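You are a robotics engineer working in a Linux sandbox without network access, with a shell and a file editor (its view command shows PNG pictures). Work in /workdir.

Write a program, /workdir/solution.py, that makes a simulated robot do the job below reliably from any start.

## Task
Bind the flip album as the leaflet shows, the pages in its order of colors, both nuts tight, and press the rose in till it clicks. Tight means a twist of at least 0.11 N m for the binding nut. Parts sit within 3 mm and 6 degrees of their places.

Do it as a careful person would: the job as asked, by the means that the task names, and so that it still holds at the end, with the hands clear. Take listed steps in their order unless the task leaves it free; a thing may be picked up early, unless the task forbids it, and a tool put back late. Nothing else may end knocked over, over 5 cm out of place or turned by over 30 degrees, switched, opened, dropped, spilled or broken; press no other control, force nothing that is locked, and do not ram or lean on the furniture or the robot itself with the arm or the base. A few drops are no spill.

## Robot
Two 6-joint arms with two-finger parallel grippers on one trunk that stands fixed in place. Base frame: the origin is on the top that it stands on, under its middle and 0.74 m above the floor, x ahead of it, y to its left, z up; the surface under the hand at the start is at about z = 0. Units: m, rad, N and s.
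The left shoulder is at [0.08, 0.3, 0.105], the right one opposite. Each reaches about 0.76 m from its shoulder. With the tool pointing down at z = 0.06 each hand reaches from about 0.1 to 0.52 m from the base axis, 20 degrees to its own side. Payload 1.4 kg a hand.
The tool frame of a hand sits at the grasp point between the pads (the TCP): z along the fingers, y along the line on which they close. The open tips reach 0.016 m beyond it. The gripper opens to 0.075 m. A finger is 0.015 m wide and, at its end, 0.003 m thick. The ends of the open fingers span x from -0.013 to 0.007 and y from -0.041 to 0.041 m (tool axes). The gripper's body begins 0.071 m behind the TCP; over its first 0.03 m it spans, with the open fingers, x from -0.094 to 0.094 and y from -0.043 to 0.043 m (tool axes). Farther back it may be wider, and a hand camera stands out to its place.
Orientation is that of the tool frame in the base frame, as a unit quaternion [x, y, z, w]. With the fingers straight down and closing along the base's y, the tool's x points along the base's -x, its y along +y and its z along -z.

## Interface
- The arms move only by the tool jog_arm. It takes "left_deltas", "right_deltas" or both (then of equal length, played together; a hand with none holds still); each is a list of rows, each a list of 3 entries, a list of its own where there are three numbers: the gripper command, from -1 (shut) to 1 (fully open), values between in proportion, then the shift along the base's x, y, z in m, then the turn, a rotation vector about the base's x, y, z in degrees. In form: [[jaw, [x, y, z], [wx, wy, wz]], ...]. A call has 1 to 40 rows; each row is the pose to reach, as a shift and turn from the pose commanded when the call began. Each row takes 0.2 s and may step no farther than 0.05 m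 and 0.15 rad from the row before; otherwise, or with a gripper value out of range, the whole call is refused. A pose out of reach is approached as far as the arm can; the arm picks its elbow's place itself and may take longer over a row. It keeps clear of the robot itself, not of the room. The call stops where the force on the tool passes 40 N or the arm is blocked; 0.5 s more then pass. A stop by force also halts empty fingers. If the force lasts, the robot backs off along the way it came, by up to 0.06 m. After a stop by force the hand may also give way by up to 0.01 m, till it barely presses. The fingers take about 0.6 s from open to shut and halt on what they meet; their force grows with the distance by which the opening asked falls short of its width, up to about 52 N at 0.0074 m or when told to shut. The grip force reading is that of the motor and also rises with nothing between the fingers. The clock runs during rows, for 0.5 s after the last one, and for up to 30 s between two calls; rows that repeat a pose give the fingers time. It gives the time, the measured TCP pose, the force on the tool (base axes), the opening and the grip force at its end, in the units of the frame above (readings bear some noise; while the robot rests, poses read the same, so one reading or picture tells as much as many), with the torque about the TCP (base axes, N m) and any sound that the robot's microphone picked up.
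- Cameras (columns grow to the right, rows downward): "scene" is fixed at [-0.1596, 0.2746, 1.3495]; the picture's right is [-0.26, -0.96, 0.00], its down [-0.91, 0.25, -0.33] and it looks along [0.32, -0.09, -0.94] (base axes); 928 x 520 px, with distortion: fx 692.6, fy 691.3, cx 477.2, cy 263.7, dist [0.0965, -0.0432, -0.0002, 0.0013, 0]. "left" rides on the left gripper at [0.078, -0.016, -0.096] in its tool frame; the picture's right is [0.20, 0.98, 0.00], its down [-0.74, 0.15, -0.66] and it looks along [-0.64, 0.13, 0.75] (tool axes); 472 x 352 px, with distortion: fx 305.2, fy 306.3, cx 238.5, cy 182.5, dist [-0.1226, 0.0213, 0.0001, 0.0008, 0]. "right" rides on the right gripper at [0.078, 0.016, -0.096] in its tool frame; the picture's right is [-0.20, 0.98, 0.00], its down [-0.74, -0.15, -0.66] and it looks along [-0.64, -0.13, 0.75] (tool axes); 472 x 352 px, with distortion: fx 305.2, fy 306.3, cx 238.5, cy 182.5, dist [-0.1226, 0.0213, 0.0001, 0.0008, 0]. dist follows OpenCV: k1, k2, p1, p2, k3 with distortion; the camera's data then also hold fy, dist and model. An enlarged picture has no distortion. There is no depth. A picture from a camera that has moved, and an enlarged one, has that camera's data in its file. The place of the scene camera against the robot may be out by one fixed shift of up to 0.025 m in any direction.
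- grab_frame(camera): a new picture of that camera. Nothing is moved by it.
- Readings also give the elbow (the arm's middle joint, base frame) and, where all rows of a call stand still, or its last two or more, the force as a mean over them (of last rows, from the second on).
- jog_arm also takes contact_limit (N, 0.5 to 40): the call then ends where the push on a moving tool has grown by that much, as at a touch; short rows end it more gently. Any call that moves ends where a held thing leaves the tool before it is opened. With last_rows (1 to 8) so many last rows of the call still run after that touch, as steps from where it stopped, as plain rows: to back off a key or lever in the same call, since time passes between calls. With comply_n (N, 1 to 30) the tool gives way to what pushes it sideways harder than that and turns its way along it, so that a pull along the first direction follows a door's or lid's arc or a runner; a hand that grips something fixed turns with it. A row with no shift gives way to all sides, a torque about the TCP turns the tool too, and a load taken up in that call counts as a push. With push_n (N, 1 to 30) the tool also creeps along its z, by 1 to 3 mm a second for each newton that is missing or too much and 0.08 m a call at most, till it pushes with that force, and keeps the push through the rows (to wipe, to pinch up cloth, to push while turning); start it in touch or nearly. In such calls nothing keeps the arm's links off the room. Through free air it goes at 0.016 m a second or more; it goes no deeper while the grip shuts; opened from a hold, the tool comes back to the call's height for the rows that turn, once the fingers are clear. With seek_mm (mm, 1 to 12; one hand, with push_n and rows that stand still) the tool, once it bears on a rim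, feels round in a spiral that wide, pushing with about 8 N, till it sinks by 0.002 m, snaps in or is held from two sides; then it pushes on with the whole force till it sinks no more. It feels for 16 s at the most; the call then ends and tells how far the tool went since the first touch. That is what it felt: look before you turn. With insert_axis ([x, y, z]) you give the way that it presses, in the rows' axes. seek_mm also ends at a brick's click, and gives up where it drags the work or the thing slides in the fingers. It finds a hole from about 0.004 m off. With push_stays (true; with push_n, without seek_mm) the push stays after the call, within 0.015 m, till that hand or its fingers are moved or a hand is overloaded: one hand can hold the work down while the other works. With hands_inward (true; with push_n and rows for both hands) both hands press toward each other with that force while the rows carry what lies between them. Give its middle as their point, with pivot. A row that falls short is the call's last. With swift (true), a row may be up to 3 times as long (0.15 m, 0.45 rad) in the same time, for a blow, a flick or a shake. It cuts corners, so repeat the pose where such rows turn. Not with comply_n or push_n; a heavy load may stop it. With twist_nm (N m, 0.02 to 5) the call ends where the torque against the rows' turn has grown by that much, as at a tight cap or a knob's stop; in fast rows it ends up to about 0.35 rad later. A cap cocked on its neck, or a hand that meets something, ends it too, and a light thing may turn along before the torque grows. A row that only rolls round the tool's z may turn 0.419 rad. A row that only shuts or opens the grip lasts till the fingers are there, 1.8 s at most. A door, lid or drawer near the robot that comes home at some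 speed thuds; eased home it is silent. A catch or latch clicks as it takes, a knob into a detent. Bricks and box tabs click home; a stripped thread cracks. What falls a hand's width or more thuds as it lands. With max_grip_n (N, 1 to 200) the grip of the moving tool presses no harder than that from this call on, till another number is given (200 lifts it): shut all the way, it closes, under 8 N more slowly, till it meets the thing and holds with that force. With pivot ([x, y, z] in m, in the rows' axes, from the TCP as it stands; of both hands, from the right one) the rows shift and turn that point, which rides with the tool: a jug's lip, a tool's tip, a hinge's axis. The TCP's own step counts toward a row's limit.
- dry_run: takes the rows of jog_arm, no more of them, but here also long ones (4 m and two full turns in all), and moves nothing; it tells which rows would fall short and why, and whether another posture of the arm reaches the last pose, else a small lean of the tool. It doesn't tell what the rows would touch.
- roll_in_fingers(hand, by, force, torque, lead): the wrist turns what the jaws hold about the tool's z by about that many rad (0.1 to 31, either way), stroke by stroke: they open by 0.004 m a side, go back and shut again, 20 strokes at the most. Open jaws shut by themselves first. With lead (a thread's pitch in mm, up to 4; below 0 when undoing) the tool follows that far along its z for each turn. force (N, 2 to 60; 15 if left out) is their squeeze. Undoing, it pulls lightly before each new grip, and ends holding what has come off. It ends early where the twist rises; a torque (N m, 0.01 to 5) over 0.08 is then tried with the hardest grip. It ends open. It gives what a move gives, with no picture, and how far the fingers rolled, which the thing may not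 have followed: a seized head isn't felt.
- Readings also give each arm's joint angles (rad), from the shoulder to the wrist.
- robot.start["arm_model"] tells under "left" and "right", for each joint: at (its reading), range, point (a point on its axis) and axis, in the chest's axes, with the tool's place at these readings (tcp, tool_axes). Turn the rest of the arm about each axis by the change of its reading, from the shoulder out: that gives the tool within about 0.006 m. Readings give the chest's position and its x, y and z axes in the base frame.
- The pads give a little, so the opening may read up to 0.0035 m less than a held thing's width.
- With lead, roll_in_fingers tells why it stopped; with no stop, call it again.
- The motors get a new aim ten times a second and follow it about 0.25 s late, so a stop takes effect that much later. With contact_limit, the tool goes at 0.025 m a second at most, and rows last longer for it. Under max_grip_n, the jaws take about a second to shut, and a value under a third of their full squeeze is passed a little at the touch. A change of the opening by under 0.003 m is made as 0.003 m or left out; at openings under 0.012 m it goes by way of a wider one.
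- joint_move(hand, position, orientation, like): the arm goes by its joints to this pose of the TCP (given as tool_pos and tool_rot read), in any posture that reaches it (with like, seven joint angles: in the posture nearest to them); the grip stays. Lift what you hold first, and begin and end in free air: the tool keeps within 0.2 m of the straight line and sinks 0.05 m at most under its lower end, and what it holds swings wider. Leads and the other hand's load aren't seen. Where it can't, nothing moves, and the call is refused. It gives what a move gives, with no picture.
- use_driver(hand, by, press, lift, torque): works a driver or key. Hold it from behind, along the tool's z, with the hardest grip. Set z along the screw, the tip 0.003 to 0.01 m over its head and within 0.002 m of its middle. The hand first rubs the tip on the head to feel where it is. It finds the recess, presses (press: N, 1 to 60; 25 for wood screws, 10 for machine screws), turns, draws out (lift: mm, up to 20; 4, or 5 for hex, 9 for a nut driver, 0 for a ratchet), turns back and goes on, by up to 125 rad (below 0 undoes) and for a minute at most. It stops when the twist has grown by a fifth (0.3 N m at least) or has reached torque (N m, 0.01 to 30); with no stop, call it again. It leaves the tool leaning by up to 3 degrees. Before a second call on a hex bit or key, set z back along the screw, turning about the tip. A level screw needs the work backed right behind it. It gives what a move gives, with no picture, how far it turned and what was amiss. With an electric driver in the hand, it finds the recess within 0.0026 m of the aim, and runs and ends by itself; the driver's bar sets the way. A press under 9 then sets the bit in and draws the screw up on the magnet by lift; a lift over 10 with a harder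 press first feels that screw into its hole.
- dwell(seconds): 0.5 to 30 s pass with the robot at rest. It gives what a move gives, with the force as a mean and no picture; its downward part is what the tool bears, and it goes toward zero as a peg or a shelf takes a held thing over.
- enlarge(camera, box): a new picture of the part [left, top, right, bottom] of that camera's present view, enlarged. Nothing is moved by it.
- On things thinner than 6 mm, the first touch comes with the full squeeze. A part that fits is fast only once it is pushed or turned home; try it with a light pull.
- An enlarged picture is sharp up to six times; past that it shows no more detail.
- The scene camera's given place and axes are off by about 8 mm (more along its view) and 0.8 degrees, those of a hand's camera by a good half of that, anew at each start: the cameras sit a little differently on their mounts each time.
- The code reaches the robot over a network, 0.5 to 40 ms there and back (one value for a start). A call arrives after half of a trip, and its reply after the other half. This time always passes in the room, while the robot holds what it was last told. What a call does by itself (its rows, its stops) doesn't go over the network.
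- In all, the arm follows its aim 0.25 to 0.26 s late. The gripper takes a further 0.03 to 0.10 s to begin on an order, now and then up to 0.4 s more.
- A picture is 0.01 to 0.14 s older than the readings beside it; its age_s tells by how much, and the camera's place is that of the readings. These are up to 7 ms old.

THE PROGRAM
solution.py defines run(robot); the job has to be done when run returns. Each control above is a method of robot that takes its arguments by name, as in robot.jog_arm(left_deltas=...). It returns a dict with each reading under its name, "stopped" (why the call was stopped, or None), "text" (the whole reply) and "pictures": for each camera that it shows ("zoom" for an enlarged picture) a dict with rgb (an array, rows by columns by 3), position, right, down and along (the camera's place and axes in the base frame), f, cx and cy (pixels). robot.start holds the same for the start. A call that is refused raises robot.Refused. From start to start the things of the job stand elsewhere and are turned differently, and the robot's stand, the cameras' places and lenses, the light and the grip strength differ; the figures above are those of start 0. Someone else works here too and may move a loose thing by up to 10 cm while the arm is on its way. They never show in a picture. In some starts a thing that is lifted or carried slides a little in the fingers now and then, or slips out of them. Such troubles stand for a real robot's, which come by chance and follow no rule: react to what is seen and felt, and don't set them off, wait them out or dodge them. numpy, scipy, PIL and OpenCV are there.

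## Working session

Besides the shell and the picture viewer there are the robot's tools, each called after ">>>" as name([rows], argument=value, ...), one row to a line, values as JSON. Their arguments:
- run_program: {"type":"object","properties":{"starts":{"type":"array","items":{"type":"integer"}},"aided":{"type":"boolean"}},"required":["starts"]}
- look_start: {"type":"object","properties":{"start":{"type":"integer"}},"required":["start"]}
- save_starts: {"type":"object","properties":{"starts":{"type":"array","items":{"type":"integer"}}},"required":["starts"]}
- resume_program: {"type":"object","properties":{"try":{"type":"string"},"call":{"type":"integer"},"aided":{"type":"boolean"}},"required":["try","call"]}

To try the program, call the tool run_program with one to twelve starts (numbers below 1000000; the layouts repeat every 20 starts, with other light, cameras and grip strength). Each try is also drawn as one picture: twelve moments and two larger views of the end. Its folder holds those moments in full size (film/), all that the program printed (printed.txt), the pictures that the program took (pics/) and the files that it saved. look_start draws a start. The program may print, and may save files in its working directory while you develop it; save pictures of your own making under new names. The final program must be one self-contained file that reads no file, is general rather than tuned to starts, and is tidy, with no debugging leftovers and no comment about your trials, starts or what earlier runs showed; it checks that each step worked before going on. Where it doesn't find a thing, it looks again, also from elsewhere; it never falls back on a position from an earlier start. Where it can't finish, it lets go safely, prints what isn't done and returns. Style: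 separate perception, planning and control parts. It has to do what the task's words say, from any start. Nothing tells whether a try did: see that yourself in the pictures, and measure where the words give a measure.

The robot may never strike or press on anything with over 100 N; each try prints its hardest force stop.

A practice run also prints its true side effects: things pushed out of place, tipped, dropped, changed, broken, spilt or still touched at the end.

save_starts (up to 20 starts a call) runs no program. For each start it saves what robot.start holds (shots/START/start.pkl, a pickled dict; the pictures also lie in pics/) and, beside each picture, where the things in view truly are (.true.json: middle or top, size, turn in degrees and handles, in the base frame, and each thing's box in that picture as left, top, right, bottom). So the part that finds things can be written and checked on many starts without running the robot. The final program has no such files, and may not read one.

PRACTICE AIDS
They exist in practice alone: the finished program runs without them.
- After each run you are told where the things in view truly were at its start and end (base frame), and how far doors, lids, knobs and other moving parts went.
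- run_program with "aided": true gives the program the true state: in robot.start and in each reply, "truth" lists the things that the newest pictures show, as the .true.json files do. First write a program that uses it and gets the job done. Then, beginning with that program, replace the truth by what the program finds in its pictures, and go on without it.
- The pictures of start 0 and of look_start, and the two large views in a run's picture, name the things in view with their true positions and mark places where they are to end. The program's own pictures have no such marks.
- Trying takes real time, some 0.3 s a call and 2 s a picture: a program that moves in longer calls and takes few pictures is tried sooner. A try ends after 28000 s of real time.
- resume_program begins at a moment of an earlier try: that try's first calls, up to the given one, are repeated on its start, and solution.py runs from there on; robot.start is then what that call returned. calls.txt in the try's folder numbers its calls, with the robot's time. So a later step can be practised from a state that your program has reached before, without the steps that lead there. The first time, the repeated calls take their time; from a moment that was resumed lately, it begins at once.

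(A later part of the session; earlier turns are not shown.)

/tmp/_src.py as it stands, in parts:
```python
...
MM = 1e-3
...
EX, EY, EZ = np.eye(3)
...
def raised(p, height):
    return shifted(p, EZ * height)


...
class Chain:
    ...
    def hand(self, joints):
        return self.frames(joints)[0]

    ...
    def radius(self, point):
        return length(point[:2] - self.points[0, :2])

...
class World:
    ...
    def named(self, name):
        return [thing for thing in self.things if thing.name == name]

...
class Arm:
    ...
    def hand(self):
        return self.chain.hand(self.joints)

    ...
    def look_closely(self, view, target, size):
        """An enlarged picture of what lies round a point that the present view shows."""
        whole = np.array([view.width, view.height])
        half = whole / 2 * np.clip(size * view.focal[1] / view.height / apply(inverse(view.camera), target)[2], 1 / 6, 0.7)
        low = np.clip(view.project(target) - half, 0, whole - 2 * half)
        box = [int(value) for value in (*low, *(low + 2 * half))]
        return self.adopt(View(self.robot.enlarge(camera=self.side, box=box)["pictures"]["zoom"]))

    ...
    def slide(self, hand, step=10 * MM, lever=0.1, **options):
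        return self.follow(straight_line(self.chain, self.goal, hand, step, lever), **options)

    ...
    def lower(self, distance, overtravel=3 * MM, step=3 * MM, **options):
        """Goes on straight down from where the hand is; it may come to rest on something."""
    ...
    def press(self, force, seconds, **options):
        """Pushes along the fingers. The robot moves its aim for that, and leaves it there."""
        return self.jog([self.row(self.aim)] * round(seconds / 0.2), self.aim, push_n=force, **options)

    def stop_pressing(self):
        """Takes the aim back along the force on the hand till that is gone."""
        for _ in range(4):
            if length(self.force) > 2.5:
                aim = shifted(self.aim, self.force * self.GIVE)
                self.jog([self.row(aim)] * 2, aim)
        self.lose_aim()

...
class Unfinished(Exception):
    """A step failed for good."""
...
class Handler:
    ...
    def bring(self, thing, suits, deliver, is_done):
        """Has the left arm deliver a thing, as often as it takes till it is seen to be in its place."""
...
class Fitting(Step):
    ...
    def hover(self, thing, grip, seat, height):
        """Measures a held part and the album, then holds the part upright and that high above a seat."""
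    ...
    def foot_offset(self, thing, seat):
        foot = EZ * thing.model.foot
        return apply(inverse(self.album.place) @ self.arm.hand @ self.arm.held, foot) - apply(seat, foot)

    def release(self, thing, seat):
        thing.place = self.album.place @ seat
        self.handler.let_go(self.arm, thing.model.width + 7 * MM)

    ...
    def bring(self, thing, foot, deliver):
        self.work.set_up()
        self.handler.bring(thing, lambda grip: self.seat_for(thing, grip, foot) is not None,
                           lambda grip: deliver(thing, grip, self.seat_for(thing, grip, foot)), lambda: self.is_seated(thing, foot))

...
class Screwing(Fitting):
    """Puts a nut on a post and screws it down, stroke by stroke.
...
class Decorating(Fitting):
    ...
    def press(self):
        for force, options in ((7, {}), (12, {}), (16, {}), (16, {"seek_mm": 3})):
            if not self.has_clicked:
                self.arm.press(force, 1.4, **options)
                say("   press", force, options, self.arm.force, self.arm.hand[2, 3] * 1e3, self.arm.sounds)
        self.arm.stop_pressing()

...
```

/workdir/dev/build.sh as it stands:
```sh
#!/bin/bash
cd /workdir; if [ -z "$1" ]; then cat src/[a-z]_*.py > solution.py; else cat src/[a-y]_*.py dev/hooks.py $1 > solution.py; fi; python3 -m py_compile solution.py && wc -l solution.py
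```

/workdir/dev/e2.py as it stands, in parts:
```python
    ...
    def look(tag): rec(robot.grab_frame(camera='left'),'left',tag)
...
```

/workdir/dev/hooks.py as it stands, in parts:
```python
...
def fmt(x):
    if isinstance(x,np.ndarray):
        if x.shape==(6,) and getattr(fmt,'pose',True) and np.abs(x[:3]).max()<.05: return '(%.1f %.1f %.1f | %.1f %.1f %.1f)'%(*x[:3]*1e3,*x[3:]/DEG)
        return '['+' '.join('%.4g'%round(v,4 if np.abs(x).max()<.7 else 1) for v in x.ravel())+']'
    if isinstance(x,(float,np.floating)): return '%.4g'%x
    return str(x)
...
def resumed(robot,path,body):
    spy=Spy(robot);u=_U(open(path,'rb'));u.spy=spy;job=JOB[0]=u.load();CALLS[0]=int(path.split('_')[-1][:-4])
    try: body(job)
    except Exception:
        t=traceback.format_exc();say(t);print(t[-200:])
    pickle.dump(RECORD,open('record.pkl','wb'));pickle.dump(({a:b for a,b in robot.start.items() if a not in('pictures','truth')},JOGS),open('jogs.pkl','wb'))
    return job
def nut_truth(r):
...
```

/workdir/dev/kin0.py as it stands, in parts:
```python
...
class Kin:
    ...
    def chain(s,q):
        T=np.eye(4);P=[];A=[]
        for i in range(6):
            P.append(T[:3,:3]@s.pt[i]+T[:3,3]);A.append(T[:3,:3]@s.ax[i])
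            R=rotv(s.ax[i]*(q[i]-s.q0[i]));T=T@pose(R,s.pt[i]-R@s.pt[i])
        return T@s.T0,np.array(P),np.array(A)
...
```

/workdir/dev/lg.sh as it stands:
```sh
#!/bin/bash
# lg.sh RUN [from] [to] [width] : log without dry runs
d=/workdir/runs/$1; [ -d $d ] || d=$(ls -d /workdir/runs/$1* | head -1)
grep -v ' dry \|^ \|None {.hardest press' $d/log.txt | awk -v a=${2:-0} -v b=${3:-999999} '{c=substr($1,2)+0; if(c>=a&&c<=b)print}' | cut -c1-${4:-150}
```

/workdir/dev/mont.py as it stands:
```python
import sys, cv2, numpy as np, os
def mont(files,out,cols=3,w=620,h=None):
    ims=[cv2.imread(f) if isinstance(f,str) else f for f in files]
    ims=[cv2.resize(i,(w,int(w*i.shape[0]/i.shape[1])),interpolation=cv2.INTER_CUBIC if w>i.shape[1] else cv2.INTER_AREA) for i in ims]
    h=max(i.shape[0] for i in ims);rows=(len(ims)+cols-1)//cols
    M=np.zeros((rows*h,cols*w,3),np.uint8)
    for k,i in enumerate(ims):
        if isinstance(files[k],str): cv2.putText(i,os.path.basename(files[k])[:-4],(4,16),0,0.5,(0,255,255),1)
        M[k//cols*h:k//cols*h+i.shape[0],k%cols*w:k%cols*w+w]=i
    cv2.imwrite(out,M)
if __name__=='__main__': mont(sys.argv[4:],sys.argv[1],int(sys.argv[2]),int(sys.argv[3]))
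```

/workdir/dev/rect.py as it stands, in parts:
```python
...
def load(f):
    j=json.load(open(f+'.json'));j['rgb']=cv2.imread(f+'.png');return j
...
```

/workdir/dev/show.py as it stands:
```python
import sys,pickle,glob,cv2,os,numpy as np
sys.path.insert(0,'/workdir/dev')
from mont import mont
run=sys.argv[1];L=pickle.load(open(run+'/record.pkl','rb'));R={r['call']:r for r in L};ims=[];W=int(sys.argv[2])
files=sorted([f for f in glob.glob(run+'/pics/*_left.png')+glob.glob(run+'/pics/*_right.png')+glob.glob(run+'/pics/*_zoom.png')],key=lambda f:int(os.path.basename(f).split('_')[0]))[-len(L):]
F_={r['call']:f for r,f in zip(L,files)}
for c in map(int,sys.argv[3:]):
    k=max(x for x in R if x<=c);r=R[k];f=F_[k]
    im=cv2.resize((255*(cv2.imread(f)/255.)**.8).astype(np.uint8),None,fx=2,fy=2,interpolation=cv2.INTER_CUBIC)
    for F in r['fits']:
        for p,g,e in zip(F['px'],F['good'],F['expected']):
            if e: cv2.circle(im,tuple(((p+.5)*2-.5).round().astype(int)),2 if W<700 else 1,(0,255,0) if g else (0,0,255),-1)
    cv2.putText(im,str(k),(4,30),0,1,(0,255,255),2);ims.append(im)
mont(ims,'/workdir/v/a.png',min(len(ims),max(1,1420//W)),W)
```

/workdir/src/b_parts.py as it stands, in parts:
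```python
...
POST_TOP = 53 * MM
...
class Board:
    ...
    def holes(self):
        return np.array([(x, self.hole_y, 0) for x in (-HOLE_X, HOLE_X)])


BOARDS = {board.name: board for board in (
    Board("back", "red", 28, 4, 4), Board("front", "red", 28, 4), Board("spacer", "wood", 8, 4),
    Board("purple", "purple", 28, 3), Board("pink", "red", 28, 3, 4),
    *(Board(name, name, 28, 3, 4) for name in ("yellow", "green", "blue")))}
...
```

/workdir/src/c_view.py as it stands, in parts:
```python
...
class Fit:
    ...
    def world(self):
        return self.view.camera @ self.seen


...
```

```bash
cd /workdir; for s in 13; do echo "== $s"; awk '/checkpoint press the rose/{f=1} f' runs/040_start$s/log.txt | grep -v " dry \|^ " | cut -c1-130 | head -60; done
```

```text
== 13
c892 == checkpoint press the rose in
c896 close rose 0.8889 43 0.5284 [0.2563 0.5648 0.0139] 5.104 2.754
c902 grip rose 0 0.0218 13.8 (0.7 0.5 -1.7 | 0.3 0.1 0.0)
c904 held 0.2256 11 (-1.4 0.6 0.3 | -0.1 -0.2 -0.0)
c904 held 0.4271 19 (3.1 5.0 1.6 | -1.2 3.7 -0.1)
c911 close rose 0.4609 14 0.4132 [0.277 0.5656 0.027] 21.89 16
c912 close rose 0.4615 12 0.456 [0.2783 0.5675 0.0235] 22.36 12.5
c916 close rose 0.2853 17 0.4585 [0.2766 0.56 0.0328] 20.2 21.73
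c920 close rose 0.4031 17 0.4262 [0.2829 0.5689 0.0179] 28.5 7.194
c924 close rose 0.375 12 0.5601 [0.2547 0.5735 0.0548] 25.8 43.98
c928 close rose 0.3125 10 0.5634 [0.2911 0.5684 0.0229] 26.46 12.05
c935 close rose 0.7742 63 0.2783 [0.2598 0.5739 0.0104] 64.09 -1.298
c939 close rose 0.575 17 0.3765 [0.2192 0.6555 0.0235] 60.53 11.84
c944 close rose 0.2436 14 0.3057 [0.2986 0.5703 0.0133] 27.43 2.561
c952 close rose 0.6777 55 0.543 [0.2588 0.5704 0.0151] 67.76 3.514
c959 close rose 0.7631 57 0.2664 [0.2587 0.5741 0.0108] 63.44 -0.8924
c960 close rose 0.428 13 0.5517 [0.2755 0.5713 0.0304] 23.27 19.39
c967 close rose 0.3958 13 0.5235 [0.2827 0.5676 0.0215] 27.14 10.74
c974 close rose 0.4375 14 0.5466 [0.2837 0.5676 0.0218] 22.4 10.82
c981 close rose 0.8244 64 0.2979 [0.2602 0.5738 0.0095] 64.75 -2.181
c985 close rose 0.4643 20 0.5038 [0.2189 0.6573 0.0223] 57.67 10.68
c990 close rose 0.2056 12 0.3495 [0.2989 0.5715 0.0145] 64.75 2.838
c994 close rose 0.4323 20 0.528 [0.2295 0.6558 0.0149] 59.71 3.267
c999 close rose 0.675 54 0.5847 [0.2581 0.5717 0.0154] 67.35 3.761
c1003 close rose 0.6572 53 0.2855 [0.2596 0.5732 0.009] 63.98 -2.673
c1007 close rose 0.475 16 0.5196 [0.2789 0.568 0.0222] 26.24 11.36
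c1011 close rose 0.4292 27 0.2516 [0.2631 0.571 0.0249] 27.37 14.12
c1015 close rose 0.7631 57 0.3199 [0.2618 0.5734 0.0106] 63.99 -1.098
c1019 close rose 0.336 18 0.4557 [0.282 0.5682 0.0207] 19.58 9.571
c1026 close rose 0.375 12 0.5669 [0.2675 0.5671 0.047] 27.88 36.22
c1030 close rose 0.2639 19 0.2715 [0.2199 0.6613 0.0168] 26.84 6.038
c1035 close rose 0.2472 12 0.3437 [0.2998 0.5719 0.0142] 63.78 2.487
c1036 close rose 0.311 15 0.1781 [0.2235 0.6537 0.0187] 64.29 7.047
c1044 close rose 0.6854 55 0.5947 [0.2598 0.5717 0.0149] 67.17 3.267
c1048 close rose 0.736 60 0.302 [0.2599 0.5731 0.0088] 65.09 -2.847
c1049 close rose 0.3556 16 0.5662 [0.2775 0.5688 0.0297] 28.74 19.01
c1053 close rose 0.4615 18 0.5377 [0.2788 0.5669 0.0239] 24.48 12.97
c1057 close rose 0.4722 14 0.5625 [0.2892 0.5662 0.0239] 18.49 12.8
c1064 close rose 0.375 12 0.5732 [0.2902 0.5673 0.0243] 27.7 13.57
c1078 close rose 0.2056 12 0.3839 [0.2966 0.5685 0.0181] 62.69 6.437
c1082 close rose 0.348 20 0.2809 [0.2301 0.6513 0.0185] 66.24 6.831
c1087 close rose 0.6965 56 0.5794 [0.2611 0.5712 0.0138] 67.23 2.175
c1091 close rose 0.6673 57 0.2976 [0.2594 0.5731 0.0085] 65.11 -3.181
c1092 close rose 0.3448 10 0.5746 [0.2812 0.5678 0.0361] 25.57 25.23
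c1096 close rose 0.3833 17 0.4639 [0.2786 0.5637 0.0299] 26.16 19.1
c1100 close rose 0.4 13 0.387 [0.2856 0.5671 0.0221] 24.86 11.23
c1107 close rose 0.2674 12 0.4855 [0.2899 0.5696 0.0163] 23.18 5.348
c1121 close rose 0.2453 19 0.228 [0.2984 0.5698 0.016] 27.05 5.177
c1129 close rose 0.6713 53 0.5954 [0.2613 0.5739 0.0134] 66.96 1.805
c1133 close rose 0.8278 65 0.2825 [0.2594 0.574 0.0069] 67.37 -4.688
c1134 close rose 0.4333 13 0.575 [0.284 0.5681 0.0311] 28.67 20.36
c1141 close rose 0.4375 14 0.55 [0.2849 0.5687 0.0211] 25.91 10.24
c1148 close rose 0.1825 10 0.4994 [0.2981 0.5484 0.0524] 23.27 41.43
c1162 close rose 0.7481 58 0.5172 [0.261 0.5721 0.0141] 67.74 2.54
c1166 close rose 0.7214 67 0.3021 [0.2579 0.5741 0.0109] 65.78 -0.7071
c1173 close rose 0.3125 10 0.5592 [0.2836 0.5686 0.021] 26.53 10.2
c1189 close rose 0.3594 14 0.4753 [0.2269 0.6435 0.0258] 53.37 14.27
c1194 close rose 0.7852 62 0.473 [0.2596 0.5704 0.0151] 67.91 3.53
c1198 close rose 0.7571 58 0.2744 [0.2581 0.5742 0.0109] 63.53 -0.8018
c1199 close rose 0.2095 11 0.5656 [0.2788 0.5709 0.0331] 25.68 22.25
```

```bash
cd /workdir; for s in 14; do echo "== $s"; grep "close rose" runs/040_start$s/log.txt | cut -c1-130 | head;  awk '/checkpoint press the rose/{f=1} f' runs/040_start$s/log.txt | grep -v "^ " | cut -c1-130 | head -20; done; for s in 15 ; do echo "== $s";  grep "close nut" runs/040_start$s/log.txt | cut -c1-130 | head -4; awk '/checkpoint tighten a nut/{f=1} f' runs/040_start$s/log.txt | grep -v "^ " | cut -c1-230 | awk 'NR<12 || NR%8==0' | head -24; done
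```

```text
== 14
c81 close rose 0.2718 18 0.4303 [0.334 0.2965 0.0104] 22.27 -0.606
c85 close rose 0.4688 15 0.5002 [0.3357 0.2944 0.0118] 27.32 1.009
c86 close rose 0.9315 61 0.7139 [0.3401 0.3935 0.0161] 25.11 5.231
c1029 close rose 0.9605 51 0.7764 [0.337 0.394 0.0164] 26.96 5.615
c1001 == checkpoint press the rose in
c1004 sight back 0.9714 164 (-2.8 0.6 -2.5 | 1.7 0.9 0.6) 5.952 0.4085
c1009 grip back 3 0.056 14.4 (-0.1 1.5 -3.1 | 0.2 -0.1 -0.1)
c1010 held 0.6387 73 (1.4 0.1 0.5 | 1.2 -0.2 0.0)
c1010 held 0.6387 73 (1.3 0.1 0.5 | 1.2 -0.2 -0.0)
c1014 held 0.674 75 (-0.0 0.0 -0.1 | 0.1 0.1 0.0)
c1014 held 0.6813 75 (-0.0 0.0 -0.1 | 0.0 0.1 0.0)
c1023    dry left hand would fall short: row 30 (row 30: joint 6 at its end (1 is at the shoulder); short by 0.003 m and 2.374 rad
c1025 sight back 0.8929 171 (1.4 -0.3 0.0 | -1.1 -0.1 0.1) 6.027 1.151
c1029 close rose 0.9605 51 0.7764 [0.337 0.394 0.0164] 26.96 5.615
c1029 final album [0.272, 0.069] -137 t0 |  nut (-45 20) z49 rel 219 t0 |  nut (45 20) z49 rel 23 t0
c1034 Traceback (most recent call last):
sol.Unfinished: no way to take hold of the rose

== 15
c71 close nut 0.9405 54 0.896 [0.0253 -0.1112 0.0139] 0.3461 0.8002
c75 close nut 0.954 51 0.8373 [0.3426 -0.1759 0.0189] 0.4254 5.807
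c398 close nut 0.9778 54 0.8553 [0.024 -0.1142 0.0124] 0.6284 -0.6663
c430 close nut 0.9681 53 0.7369 [0.0237 -0.1133 0.0135] 0.1151 0.3812
c393 == checkpoint tighten a nut
c394    dry left hand would fall short: row 1 (row 1: the arm would meet the robot's body; short by 0.163 m and 0.157 rad; another posture of the arm reaches the last pose)
c398 close nut 0.9778 54 0.8553 [0.024 -0.1142 0.0124] 0.6284 -0.6663
c399    dry left hand would fall short: row 1 (row 1: the arm would meet the robot's body; short by 0.024 m and 1.152 rad; another posture of the arm reaches the last pose)
c400    dry left hand would fall short: row 19, 20, 21, 22, 23, 24, 25, 26, 27, 28, 29, 30, 31, 32 (row 19: the arm would meet the robot's body; short by 0.001 m and 0.087 rad; another posture of the arm reaches the last pose)
c401    dry left hand would fall short: row 19, 20, 21, 22, 23, 24, 25, 26, 27, 28, 29, 30, 31, 32 (row 19: the arm would meet the robot's body; short by 0.001 m and 0.087 rad; another posture of the arm reaches the last pose)
c402    dry left hand would fall short: row 16, 17, 18, 19, 20, 21, 22, 23, 24, 25, 26, 27, 28 (row 16: the arm would meet the robot's body; short by 0.001 m and 0.052 rad; another posture of the arm reaches the last pose)
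c403    dry left hand would fall short: row 16, 17, 18, 19, 20, 21, 22, 23, 24, 25, 26, 27, 28 (row 16: the arm would meet the robot's body; short by 0.001 m and 0.052 rad; another posture of the arm reaches the last pose)
c404    dry left hand would fall short: row 15, 16, 17, 18, 19, 20, 21, 22, 23, 24, 25, 26 (row 15: the arm would meet the robot's body; short by 0.001 m and 0.122 rad; another posture of the arm reaches the last pose)
c405    dry left hand would fall short: row 15, 16, 17, 18, 19, 20, 21, 22, 23, 24, 25, 26 (row 15: the arm would meet the robot's body; short by 0.001 m and 0.122 rad; another posture of the arm reaches the last pose)
c406    dry left hand would fall short: row 9, 10, 11, 12, 13, 14, 15, 16, 17, 18, 19, 20, 21, 22, 23, 24, 25, 26 (row 9: the arm would meet the robot's body; short by 0.008 m and 0.052 rad; another posture of the arm reaches the 
c411    dry left hand would fall short: row 11, 12, 13, 14, 15, 16, 17, 18, 19, 20, 21, 22, 23, 24, 25, 26, 27, 28 (row 11: the arm would meet the robot's body; short by 0.01 m and 0.087 rad; another posture of the arm reaches the
c419    dry left hand would fall short: row 9, 10, 11, 12, 13, 14, 15, 16, 17, 18, 19, 20, 21, 22, 23, 24, 25, 26 (row 9: the arm would meet the robot's body; short by 0.008 m and 0.052 rad; another posture of the arm reaches the 
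c432    dry left hand would fall short: row 1 (row 1: the arm would meet the robot's body; short by 0.019 m and 1.065 rad; another posture of the arm reaches the last pose)
c440    dry left hand would fall short: row 12, 13, 14, 15, 16, 17, 18, 19, 20, 21, 22, 23, 24, 25, 26, 27, 28, 29, 30, 31, 32 (row 12: the arm would meet the robot's body; short by 0.013 m and 0.105 rad; another posture of the ar
c449    dry left hand would fall short: row 18, 19, 20, 21, 22, 23, 24, 25, 26, 27, 28, 29 (row 18: the arm would meet the robot's body; short by 0.002 m and 0.157 rad; another posture of the arm reaches the last pose)
c457    dry left hand would fall short: row 10, 11, 12, 13, 14, 15, 16, 17, 18, 19, 20, 21, 22, 23, 24, 25, 26, 27, 28, 29, 30 (row 10: the arm would meet the robot's body; short by 0.01 m and 0.087 rad; another posture of the arm
c472    dry left hand would fall short: row 20, 21, 22, 23, 24, 25, 26, 27, 28, 29, 30, 31 (row 20: the arm would meet the robot's body; short by 0.002 m and 0.105 rad; another posture of the arm reaches the last pose)
c480    dry left hand would fall short: row 11, 12, 13, 14, 15, 16, 17, 18, 19, 20, 21, 22, 23, 24, 25, 26, 27, 28, 29, 30, 31, 32, 33, 34 (row 11: the arm would meet the robot's body; short by 0.009 m and 0.087 rad; another postu
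c490    dry left hand would fall short: row 9, 10, 11, 12, 13, 14, 15, 16, 17, 18, 19, 20, 21, 22, 23, 24, 25, 26, 27, 28, 29, 30, 31, 32 (row 9: the arm would meet the robot's body; short by 0.004 m and 0.035 rad; another posture
c504    dry left hand would fall short: row 1 (row 1: the arm would meet the robot's body; short by 0.016 m and 1.152 rad; another posture of the arm reaches the last pose)
c514    dry left hand would fall short: row 7, 8, 9, 10, 11, 12, 13, 14, 15, 16, 17, 18, 19, 20 (row 7: the arm would meet the robot's body; short by 0.004 m and 0.035 rad; another posture of the arm reaches the last pose)
sol.Unfinished: could not pick up the nut
```

```bash
cd /workdir; for s in 18; do echo "== $s";  awk '/checkpoint tighten a nut/{f=1} f' runs/040_start$s/log.txt | grep -v "^ " | sed 's/would fall short.*(row/(row/' | cut -c1-150 | head -42; done;  echo == 19; dev/lg.sh 040_start19 700 9999 150 | tail -26
```

```text
== 18
c442 == checkpoint tighten a nut
c447 close nut 0.9092 50 0.7915 [0.09 -0.1069 0.0121] 0.3642 -1.034
c452 close nut 0.8931 47 0.7141 [0.0897 -0.1065 0.0131] 0.4527 0.02577
c459 grip nut 2.618 0.021 13 (0.2 0.1 -3.0 | -0.4 -0.6 -0.2)
c461 held 0.8333 34 (0.1 -0.4 0.4 | 0.8 -0.8 0.0)
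c461    moved (-0.1 -0.6 0.0 | 0.8 -0.8 0.0)
c466 held 0.7887 32 (0.5 0.3 0.8 | -0.0 0.3 -0.0)
c466    moved (-0.0 0.0 0.0 | -0.0 0.3 -0.0)
c466 posts 0.8425 218 0.5192 (0.7 -0.0 -0.5 | -0.0 0.0 0.1)
c472    hover [0.2 0.4 10.2]
c474    in [-0.2 -0.7 3.9] [1 -1.4 5.4]
c474 MISSED nut
c479 held 0.7887 32 (0.5 0.3 0.7 | -0.1 0.3 -0.0)
c479    moved (0.0 -0.0 -0.0 | -0.1 0.3 -0.0)
c479 posts 0.8721 222 0.66 (0.2 -0.6 -0.0 | -0.0 -0.0 -0.1)
c483    hover [-0.1 0.2 9.5]
c485    in [0.1 0.1 3.6] [1.5 -0.9 6.6]
c485 MISSED nut
c490 held 0.8125 33 (0.3 0.2 0.6 | -0.1 -0.3 0.0)
c490    moved (-0.1 0.0 0.0 | -0.1 -0.3 0.0)
c490 posts 0.88 224 0.6739 (0.5 0.3 -0.0 | -0.0 0.0 -0.1)
c496    hover [-0.4 -0.5 8.7]
c498    in [-0.7 -1.1 3.2] [1.4 -1.2 7.3]
c498 MISSED nut
c499 SETBACK nut 0.0207 [0.2631 0.1507 0.091]
c505 held 0.6667 25 (-0.1 -0.0 0.2 | -1.1 2.6 -0.0)
c505 held 0.6667 24 (-0.1 -0.0 0.3 | -1.1 2.4 -0.0)
c505    moved (-0.2 -0.1 0.1 | -1.1 2.6 -0.0)
c515 sight back 0.8804 244 (-0.5 0.5 -0.4 | -0.2 -0.3 0.1) 4.976 0.2992
c520 close nut 0.8261 44 0.7091 [0.0905 -0.1077 0.0138] 0.971 0.6354
c525 grip nut 2.618 0.0207 12.5 (1.8 -0.9 -0.6 | -0.1 -0.3 -0.1)
c527 held 0.8125 29 (1.5 0.1 0.3 | 0.1 -0.3 -0.0)
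c527    moved (1.3 0.0 -0.0 | 0.1 -0.3 -0.0)
c532 held 0.8125 29 (0.4 0.2 0.7 | 0.3 0.1 -0.0)
c532    moved (-0.1 -0.0 0.0 | 0.3 0.1 -0.0)
c532 posts 0.865 229 0.4808 (0.2 -0.3 -0.5 | -0.0 0.0 0.2)
c538    hover [-0.4 -0.7 9.9]
c540    in [0.4 0.6 4] [2.2 -1.8 6.3]
c540 MISSED nut
c545 held 0.8125 29 (0.5 0.3 0.7 | 0.0 0.2 0.0)
c545    moved (0.0 0.0 -0.0 | 0.0 0.2 0.0)
c545 posts 0.8782 233 0.5962 (0.8 -0.5 -0.1 | -0.0 0.0 -0.5)
== 19
c734    roll 2.732 tw 0.04 -0.02 [-1.6 3.3 21.8] 0.0207 -2.921 
c735    roll 1.345 tw 0.09 0.03 [1 -1.3 21.9] 0.0204 -3.901 
c736    roll -0.01205 tw 0.06 0 [-4.3 -2.4 22.1] 0.0204 -5.131 
c740    eased [-0.7 0.6 1] -4.136
c741    open [0.1 -0.5 0.7] -5.179
c745 album 0.9913 151 (-1.4 0.5 -0.2 | 0.1 -0.0 0.3) album [0.261, 0.082] -134 t0 |  nut (-45 19) z49 rel 143 t0
c748    off (-0.6 0.4 -0.0 | 0.2 0.0 -0.2)
c748 == checkpoint stroke
c751 !! jog_arm stopped in row 5 (left hand): the torque grew by the amount asked; the commanded pose is now the measured one {'stopped in row 5 (left
c754    roll 3.472 tw 0.16 0.1 [-0.2 3 18.5] 0.0207 -2.504 album [0.26, 0.081] -135 t0 |  nut (-45 20) z49 rel 105 t0
c756    roll 3.331 tw 0.15 0.09 [0.1 5.4 19.8] 0.0207 -2.909 album [0.26, 0.081] -135 t0 |  nut (-45 20) z49 rel 97 t0
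c758    roll 3.19 tw 0.22 0.16 [-0.5 5.3 21.3] 0.0207 -3.111 album [0.26, 0.081] -135 t0 |  nut (-45 21) z49 rel 89 t0
c760    roll 3.046 tw 0.23 0.17 [-0.5 5.1 20.7] 0.0207 -3.19 album [0.26, 0.08] -136 t0 |  nut (-46 19) z49 rel 82 t0
c762    roll 2.899 tw 0.28 0.22 [0.5 4.8 20.7] 0.0211 -3.453 album [0.26, 0.08] -136 t0 |  nut (-45 20) z48 rel 74 t0
c766    eased [0.2 -0.7 1.8] -2.157
c767    open [0.2 0 1.3] -3.659
c772 sight back 0.8352 203 (2.8 0.9 -0.0 | -0.6 -0.0 -2.0) 5.967 0.6461
c775 spotted back [0.2638 0.0846 0.0058] [-0.4 0.6 -134.9]
c778 sight back 0.831 201 (2.1 0.6 -0.1 | -0.1 0.2 -0.5) 5.716 0.6712
c781 spotted back [0.2641 0.0846 0.0057] [0 0.4 -134.9]
c784 sight back 0.8859 212 (2.8 0.2 -0.1 | -0.4 -0.2 -0.7) 5.627 0.6878
c787 spotted back [0.2635 0.0846 0.0057] [0 0.7 -134.9]
c790 sight back 0.8042 198 (2.3 0.9 -0.3 | 0.0 -0.2 -0.6) 5.407 0.5033
c793 spotted back [0.2638 0.0843 0.006] [-0.2 0.4 -135]
c793 final album [0.259, 0.082] -135 t0 |  nut (-45 21) z49 rel 73 t0
c801 Traceback (most recent call last):
```

```bash
cd /workdir; for d in runs/040_start* runs/039_start*; do echo -n "${d:5}: "; awk '/checkpoint tighten a nut/{f=1} /checkpoint press the rose/{f=0} f' $d/log.txt | grep -E "   in |MISSED" | sed 's/^c[0-9]* *//; s/MISSED nut/M/; s/in //' | tr '\n' ' ' | cut -c1-330; echo; done; grep -E "   in " runs/040_start18/log.txt | tail -26 | sed 's/^c[0-9]* *in//' | tr '\n' ' '
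```

```text
040_start0: [-0.5 1.3 3.9] [2.8 -0.2 5.6] M [-0.3 0.6 3.6] [1.7 -0.6 7.8] M [-0.1 1.1 3.6] [2.1 -1.4 6.5] M [-0.6 1.2 4.1] [2.4 -1 8.2] M [-0.4 -0.1 3.9] [1.2 -1.3 5.2] M [-0.4 -0.1 4] [1.3 -0.6 7] M [0.2 0.2 4.1] [0.6 -0.7 5.3] M [0 0.9 4.2] [2.8 0 7.8] M [0.5204 0.1478 -0.2078] [-0.3 0.6 0.1] [-0.3 -0.2 4.4] [1.6 -1.1 6.5] M [0.6176 0.426

040_start12: [0.4 2.1 4.3] [1.8 -1.2 6.2] M [0.2 0.4 4.5] [2.2 0 7.3] M [0.1 0.9 4.4] [2.2 0.6 5.5] M [0.1 -0.5 4.5] [3.6 -1.9 7.8] M [-1.2 0.7 4.3] [2.4 -0.8 6.8] M [-0.1 -1 4.6] [3.7 -1.3 5.9] M [0.8 0.6 0.8] [0.1 0.1 2.1] [0.2 0.2 5] [2.6 -3.6 7.7] M [-0 -0.5 4.5] [1.3 -0.8 7.7] M [-0.3 0.6 5.3] [1.4 -2.4 5.5] M [-0.1 0.5 4.9] [0.7 -1.9 7

040_start13: [0.3 0.1 3.6] [1 -1.4 5.8] M [0.4 -0.5 4.1] [2.3 -0.8 6.1] M [-0.3 -0.3 3.9] [1.2 -0.6 6] M [-1 1 3.8] [1.4 -1 5.5] M [0.2 -0.7 3.5] [1.7 -0.5 6.3] M [-0.8 0.6 2.5] [0.4 0.1 1.7] [-1.6 -0.5 5] [2.4 -1.9 7.2] M [-0.2936 0.4621 0.2675] [0.2 0.2 1.7] 

040_start14: [-0.8 0.4 6.5] [2.3 -3.3 7.9] M [-0.5 1.2 7] [4.4 -4 8.3] M [0.2 -0.4 2] [0.7 -0.5 3.2] [-0.1 1.5 4.7] [0.8 -1.5 5.3] M [-0.9 0.4 5] [2.7 -2.6 6.1] M [0.3 0.9 0.2] [-0.5 -0.3 1.1] 

040_start15: 
040_start16: [-0 0 4.4] [2.9 -0.9 6.8] M [-0.2 0.8 4.4] [3.5 -1.2 7.1] M [0.1 -0.5 4.6] [2.9 -1 5.7] M [-0.7 0.9 4.7] [2.5 -1.1 7] M [-0.1 0.8 0.2] [0.8 0.4 1] [0.4 -0.2 4.5] [1.3 -1.6 6.9] M [0.2 0.5 4.3] [1.5 -0.9 6.6] M [-0.6 0.4 4.5] [1.3 -1.2 6.3] M [-0.3 -0.8 4.3] [1.7 -0.1 8.3] M [-0 -0.1 4.4] [2.3 -2.2 7.7] M [-0.4 0.7 4.6] [1.6 -1.7

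040_start17: [-0.9 -0 3.9] [2.8 -0.7 7.1] M [-0.8 0.3 3.7] [2 -0.7 7.6] M [-0.7 0.6 3.6] [2.2 -0.7 6.3] M [-0.5 0.2 3.8] [0.8 0.7 6] M [-0.3 0.6 4.1] [2.5 -1.3 8] M [-0.7 -0.2 3.5] [-0.7 -0.7 6.1] M [0.4 -0.3 3.3] [2.7 0.4 5.8] M [0.3121 0.358 -0.2063] [-0.2 -0.6 0.5] [-0.3 0.5 4.4] [1.3 -0.5 7.4] M [0.4099 0.5258 -0.6815] [0.5 0.5 0.8] 

040_start18: [-0.2 -0.7 3.9] [1 -1.4 5.4] M [0.1 0.1 3.6] [1.5 -0.9 6.6] M [-0.7 -1.1 3.2] [1.4 -1.2 7.3] M [0.4 0.6 4] [2.2 -1.8 6.3] M [0 0.4 4] [3.2 -1.6 8.1] M [0.2 -0.8 3.9] [1.8 -1.5 5.8] M [0.2 0.2 4] [3.6 -2.1 6.5] M [-0.3 0.7 4] [3.2 -2.6 7.3] M [-1 0.5 4.1] [1.4 -0.4 6.6] M [-0.3 0.3 3.6] [2.3 -2.7 8] M [-0.1 1.2 4.2] [1.1 -0.4 4.5

040_start19: [-0.9 2 5.3] [1.8 -1.6 5.1] M [0.2507 -0.158 0.4031] [1.3 -1.3 0.9] 

040_start4: [0.1 1.9 0.6] [0.4 1.5 1.6] [0 1 4.7] [0.2 -1.2 6.4] M [0.2 -0.7 -0.2] [-0.3 2.2 1.5] 

040_start5: [-0.4 -0.8 4] [1.6 0.5 7.5] M [-0.3 0.3 4] [1.5 0.5 6.5] M [0.6614 0.347 0.203] [0.8 1 1] [-0.0642 0.3582 0.327] [0.2 1 2.5] 

040_start9: [-0.3 -0.6 3.4] [1.7 -0.1 5] M [-0.2 0 3.3] [0.3 0.2 5.6] M [-0.3 -0.1 3] [2.4 0.1 6.2] [-0.2 -0.5 3.9] [1.5 -0.9 6.9] M [-0.2 -0 3.7] [1.2 -0.8 7.1] M [-0.8 -0.1 4] [2.1 -1.1 6.7] M [-1 -0.3 4.5] [2.7 -0.7 6.9] M [0.3352 0.3162 -0.0136] [0.3 0.6 0.8] [-0.1 -0.2 4.1] [1.9 -1.7 8.1] M [0.5 0.8 -0.7] [-0.1 -0.5 1.6] 

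039_start0: [-0.1 1 5.2] [1.8 0.8 6.9] M [-0.0004 0.0257 0.3865] [0.2 0.5 1.8] 

039_start1: [-0.3 1.3 -0] [0.3 0.2 1.9] [1.7 -0.1 1.9] [0.4 0.8 1.3] 

039_start10: [-0.1 0.7 -0.5] [0.9 0.2 0.3] [-0 0.1 5] [3 -1.4 8.2] M [0.4614 0.4738 -0.0965] [1.1 -0.3 2.6] 

039_start11: [-0.4 -0.2 5.2] [3.7 -0.6 6.7] M [-0.2 -0.6 5.4] [4.2 -0.5 6.3] M [-0.6 1 0] [0.9 1.3 1.7] [-0.2 1.2 5] [2.8 -2.4 6.3] M [0.1 -0.1 5] [0.8 -0.4 4.2] M [-0.2 0.8 5.2] [2 -0.5 6.1] M [0.1 0.6 4.9] [1.8 0.3 6.1] M [0.3 1.1 4.6] [2.9 -1.8 7.8] M [-0.5 -0.3 4.7] [2 0.2 5.9] M [0.3 -0 4.8] [2.4 -1.1 5.6] M [-0.2 0.4 4.6] [2.7 -1 5.9] 

039_start2: [-0.0554 0.0582 0.2108] [-0.2 0.3 1.2] 

039_start3: [0.2 1.3 -0.6] [-0.4 0.2 0.4] [0.1 1 -0] [-0.5 0 3.2] 

039_start4: 
039_start5: 
039_start6: [0.1 1.3 0.1] [0.5 0.5 1.9] [0.3 0 5.2] [3 -2 8.6] M [0.2 1.3 0.3] [0.9 0 2.8] 

039_start7: [0 0 4.9] [2 -0.9 6.5] M [-0.0042 0.1471 0.2979] [1.7 -0.2 1.5] [-0.1 3.2 5.6] [0.7 -0.2 5.6] M [0.3 6.4 6.3] [1.4 -1 5.6] M [-0.2 9.1 6.8] [0.8 -0.2 6.2] M [0.7 0.6 0.2] [-0.3 1.5 0.3] 

039_start8: 
039_start9: [0.8 -0.1 3.4] [1.3 -0.3 6.3] M [-0.1 -0.4 3.7] [2.4 0.4 7.3] M [0.4 -0 3.7] [2.9 0.5 7.6] M [0.1298 0.5427 0.0945] [1 1.3 2.8] [-0.1 -0.2 5] [3.4 0.2 7.7] M [0.3976 0.3286 0.3022] [0.5 0.4 0.7] 

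 [0 0.4 4] [3.2 -1.6 8.1]  [0.2 -0.8 3.9] [1.8 -1.5 5.8]  [0.2 0.2 4] [3.6 -2.1 6.5]  [-0.3 0.7 4] [3.2 -2.6 7.3]  [-1 0.5 4.1] [1.4 -0.4 6.6]  [-0.3 0.3 3.6] [2.3 -2.7 8]  [-0.1 1.2 4.2] [1.1 -0.4 4.5]  [-0.4 -0.1 4.2] [2.8 -2.6 6.1]  [-0.1 -0.1 3.8] [2.1 -2.2 7.3]  [-0.9 0.1 3.9] [0.7 -1.7 7.4]  [0.5 0 4.1] [1.7 -1.4 6]  [0.4 0.6 3.9] [1.6 -2.3 6.7]  [-0.2 0.7 4.1] [0.3 -0.1 5.7]  [-0.6 0.4 4] [1.9 -2.9 7.3]  [-0.3 0.9 4.2] [1.5 -1.1 5.8]  [-0.4 1 4.1] [2.4 -1.7 7.8]  [0.1 0.5 4.3] [2.5 -2 7.3]  [-0.4 -0 3.9] [1.7 -0.7 5.1]  [-0.1 -0.6 3.9] [2.6 -1.6 6.2]  [0.4 0.4 4] [4.2 -2.1 7.4]  [2 -0 3.8] [0.9 -0.6 5.9]  [0.6 -0.2 3.7] [1 -1.1 6.1]  [-0.7 0.1 3.9] [1.2 -0.5 5.7]  [-0.3 1.6 3.8] [1.8 -2.2 6]  [-0.1 0 4.1] [1.4 -2.1 6.2]  [-0.5 0.2 3.7] [2.1 -2.7 6.8] 
```

```bash
cd /workdir; cat > dev/n8.py <<'EOF'
def drop_on_post(self, nut, grip, seat):
    arm=self.arm
    for _ in range(3):
        self.hover(nut, grip, seat, POST_TOP + 3 * MM - self.THREAD_START)
        arm.lower(self.foot_offset(nut, seat)[2], overtravel=1 * MM, step=2 * MM)
        print("in", fmt(self.foot_offset(nut, seat) * 1e3), arm.force)
        v=arm.look();arm.look_closely(v,(arm.hand@arm.held)[:3,3],.05)
        if self.foot_offset(nut, seat)[2] > 3 * MM:
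            t=arm.reply['time'];arm.press(8,1.0,seek_mm=3)
            print("seek", fmt(self.foot_offset(nut, seat) * 1e3), arm.force, round(arm.reply['time']-t,1), arm.reply['stopped'], [l for l in arm.reply['text'].split('\n') if 'went' in l or 'seek' in l or 'felt' in l])
            v=arm.look();arm.look_closely(v,(arm.hand@arm.held)[:3,3],.05);print(nut_truth(arm.robot))
            arm.stop_pressing()
            print("eased", fmt(self.foot_offset(nut, seat) * 1e3), arm.force)
        if self.foot_offset(nut, seat)[2] < 3 * MM:
            return self.release(nut, seat)
        arm.slide(raised(arm.hand, 20 * MM), step=5 * MM)
    raise Unfinished('x')
Screwing.drop_on_post=drop_on_post
def body(job):
    s=Screwing(job.work,BOARDS['back'].holes()[0])
    nut=min(job.work.world.named("nut"), key=lambda nut: s.arm.chain.radius(nut.position))
    s.bring(nut, s.hole+EZ*s.THREAD_START, s.drop_on_post);print('ok',nut_truth(s.arm.robot))
def run(robot): resumed(robot,'/workdir/runs/040_start18/state_442.pkl',body)
EOF
dev/build.sh dev/n8.py; sed -n 440,444p runs/040_start18/calls.txt | cut -c1-100; for s in 0 12 16 17; do grep "checkpoint tighten a nut" runs/040_start$s/log.txt | tr '\n' ' '; done
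```

```text
2543 solution.py
440 541.8 s dry_run
441 542.9 s jog_arm
442 542.9 s grab_frame
443 543.3 s dry_run
444 543.4 s dry_run
c392 == checkpoint tighten a nut c784 == checkpoint tighten a nut c469 == checkpoint tighten a nut c839 == checkpoint tighten a nut c397 == checkpoint tighten a nut c674 == checkpoint tighten a nut c423 == checkpoint tighten a nut c732 == checkpoint tighten a nut 
```

>>> resume_program(try="040_start18", call=442, aided=true)

```text
start 18: the program ran to its end; ended at 736 s after 185 calls; force stops 0; side effects: none; picture: runs/041_start18/film.png
truly, at the start (base frame, m): back cover middle [0.193, 0.064, 0.033], turned -11.0 degrees; spacer strip middle [0.385, 0.206, 0.017], turned 0.0 degrees; album page middle [0.29, -0.069, 0.019], turned -90.0 degrees; spacer strip middle [0.385, 0.163, 0.017], turned 0.0 degrees; album page middle [0.204, 0.301, 0.019], turned -90.0 degrees; spacer strip middle [0.385, 0.12, 0.017], turned 0.0 degrees; album page middle [0.376, -0.069, 0.019], turned -90.0 degrees; spacer strip middle [0.385, 0.077, 0.017], turned 0.0 degrees; album page middle [0.376, 0.301, 0.019], turned -90.0 degrees; spacer strip middle [0.385, 0.034, 0.017], turned 0.0 degrees; album page middle [0.204, -0.069, 0.017], turned -90.0 degrees; front cover middle [0.29, 0.305, 0.017], turned -90.0 degrees; binding nut middle [0.088, -0.106, 0.009], turned -121.0 degrees; binding nut middle [0.402, -0.269, 0.015], turned -54.0 degrees; page rest middle [0.29, 0.305, 0.011], turned -90.0 degrees; spacer rest middle [0.385, 0.12, 0.011], turned -90.0 degrees
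truly, at the end (base frame, m): back cover middle [0.21, 0.132, 0.033], turned -136.0 degrees; album page middle [0.207, 0.13, 0.017], turned -136.0 degrees; album page middle [0.207, 0.129, 0.024], turned -136.0 degrees; album page middle [0.207, 0.13, 0.031], turned -136.0 degrees; album page middle [0.207, 0.13, 0.038], turned -136.0 degrees; spacer strip middle [0.224, 0.118, 0.04], turned -136.0 degrees; album page middle [0.207, 0.13, 0.043], turned -136.0 degrees; front cover middle [0.21, 0.133, 0.047], turned -135.0 degrees; binding nut middle [0.297, 0.222, 0.017], turned 72.0 degrees; binding nut middle [0.402, -0.269, 0.015], turned -54.0 degrees; paper rose middle [0.144, 0.35, 0.016], turned 129.0 degrees; page rest middle [0.29, 0.305, 0.011], turned -90.0 degrees; spacer rest middle [0.385, 0.12, 0.011], turned -90.0 degrees; project board middle [0.425, 0.12, 0.003], turned -90.0 degrees; rose holder middle [0.25, 0.435, 0.013], turned -90.0 degrees; page rest middle [0.29, -0.065, 0.011], turned -90.0 degrees
in [-0.6 0.4 3.9] [ 1.8 -2.   5.8]
seek [-0.6972 -0.4683 0.6814] [-3.2  1.8  9.3] 17.0 None ['the left tool went since the first touch: [0.0, -0.0002, -0.0028]']
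album [0.21, 0.132] -136 t0 |  nut (-48 17) z56 rel 85 t11
eased [0.1 -0.9 1.2] [-1.3  1.1  0.5]
in [0.4 -0.1 0.7] [-0.2 -1.3  3.7]
1910, in attempt
    grip = self.pick(arm, thing, suits)
  File "solution.py", line 1831, in pick
    raise Unfinished(f"could not pick up the {thing.name}")
sol.Unfinished: could not pick up the nut
```

```bash
cd /workdir; dev/lg.sh 041_start18 442 9999 140 | head -40; python3 - <<'EOF'
import pickle
L=pickle.load(open('/workdir/runs/041_start18/record.pkl','rb'));print([r['call'] for r in L][:30])
EOF
```

```text
c447 close nut 0.8427 49 0.7946 [0.09 -0.1068 0.0122] 0.4262 -0.9251
c452 close nut 0.9139 48 0.7179 [0.0896 -0.1063 0.0132] 0.371 0.1177
c457 grip nut 2.618 0.021 12.8 (-0.3 1.6 -1.5 | -0.3 -0.3 -0.3)
c459 held 0.7452 29 (0.7 -0.1 -0.0 | 0.1 -0.7 -0.0)
c459    moved (0.7 -0.1 -0.0 | 0.1 -0.7 -0.0)
c464 held 0.8125 31 (0.3 0.1 0.4 | 0.4 0.7 -0.0)
c464    moved (0.0 -0.0 -0.0 | 0.4 0.7 -0.0)
c464 posts 0.8547 220 0.5227 (0.7 0.1 -0.4 | -0.0 0.0 0.0)
c466    hover [-0.1 -0.4 8.7]
c471 !! jog_arm None {'the left tool went since the first touch': [0.0, -0.0002, -0.0028]}
c481 sight back 0.8886 207 (1.9 1.3 -0.5 | -0.2 -0.2 -0.8) 5.095 0.3367
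c482 close nut 0.9327 48 0.7686 [0.26 0.1563 0.0655] 45.7 50.76
c482 seated nut [-3.3 7.9 -1.1] 45.7
c486 close nut 0.6813 26 0.8224 [0.2617 0.1518 0.0644] 61.02 51.17
c490 grip nut 57.28 0.021 12.9 (-0.6 -1.5 -0.0 | 0.1 0.5 0.1)
c492 held 0.515 16 (-0.8 -0.9 -0.2 | 1.1 -4.0 -0.0)
c492 held 0.55 15 (-1.7 -1.2 0.1 | -1.2 6.4 -0.0)
c499 close nut 0.6656 25 0.8133 [0.2612 0.1524 0.0643] 60.69 51.02
c503 grip nut 54.99 0.021 14.2 (0.8 0.2 -0.1 | 0.2 0.5 -0.2)
c505 held 0.6429 23 (0.0 -0.8 0.4 | 2.4 -15.5 -0.0)
c505 held 0.3914 13 (-0.9 -1.0 -0.1 | 1.2 -7.2 -0.0)
c505    moved (-0.0 -0.9 0.0 | 2.4 -15.5 -0.0)
c510 held 0.6832 23 (1.4 0.6 2.7 | 1.3 -1.1 -0.0)
c510 held 0.6756 22 (1.5 0.7 2.9 | 1.4 -1.0 -0.0)
c510    moved (0.1 0.1 -0.0 | 1.3 -1.1 -0.0)
c510 posts 0.9906 156 0.5 (-0.6 -1.0 -0.3 | 0.0 -0.0 -0.1)
c512    hover [0.1 -0 9.1]
c522 sight back 0.9069 210 (0.6 0.8 -0.9 | -0.1 -0.2 0.4) 4.85 0.2427
c523 close nut 0.1366 5 -0.8419 [0.2642 0.1459 0.0697] 1.632 56.49
c528 close nut 0.8542 61 0.676 [0.2999 0.2227 0.0166] 90 5.376
c528 seated nut [35.9 73.4 -49.4] 90
c536 close nut 0.623 35 0.5025 [0.3006 0.2224 0.0156] 90.84 4.329
c540 grip nut 55.67 0.0207 13.6 (-1.3 0.1 -0.5 | -0.2 -0.1 -0.1)
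c542 held 0.2399 8 (-0.0 0.0 -0.7 | -0.6 -4.5 -0.1)
c542 held 0.2297 8 (-0.7 -0.1 -0.1 | 0.1 -1.0 0.0)
c549 close nut 0.662 37 0.4543 [0.3009 0.2227 0.0153] 89.99 4.055
c554 grip nut 54.82 0.0207 14.3 (1.0 -0.2 -0.4 | -0.3 0.2 -0.1)
c556 held 0.2605 9 (0.1 0.4 -0.6 | -0.6 -6.6 -0.0)
c556 held 0.3349 12 (0.1 0.4 -0.7 | -0.8 -5.9 0.0)
c563 close nut 0.6764 40 0.5869 [0.3 0.2226 0.0159] 90.26 4.65
[446, 447, 451, 452, 458, 459, 463, 464, 469, 470, 472, 473, 481, 482, 485, 486, 491, 492, 498, 499, 504, 505, 509, 510, 515, 516, 522, 523, 527, 528]
```

```bash
cd /workdir; python3 dev/show.py runs/041_start18 470 469 470 472 473 481 482 515 516 542
```

```text
(no output)
```

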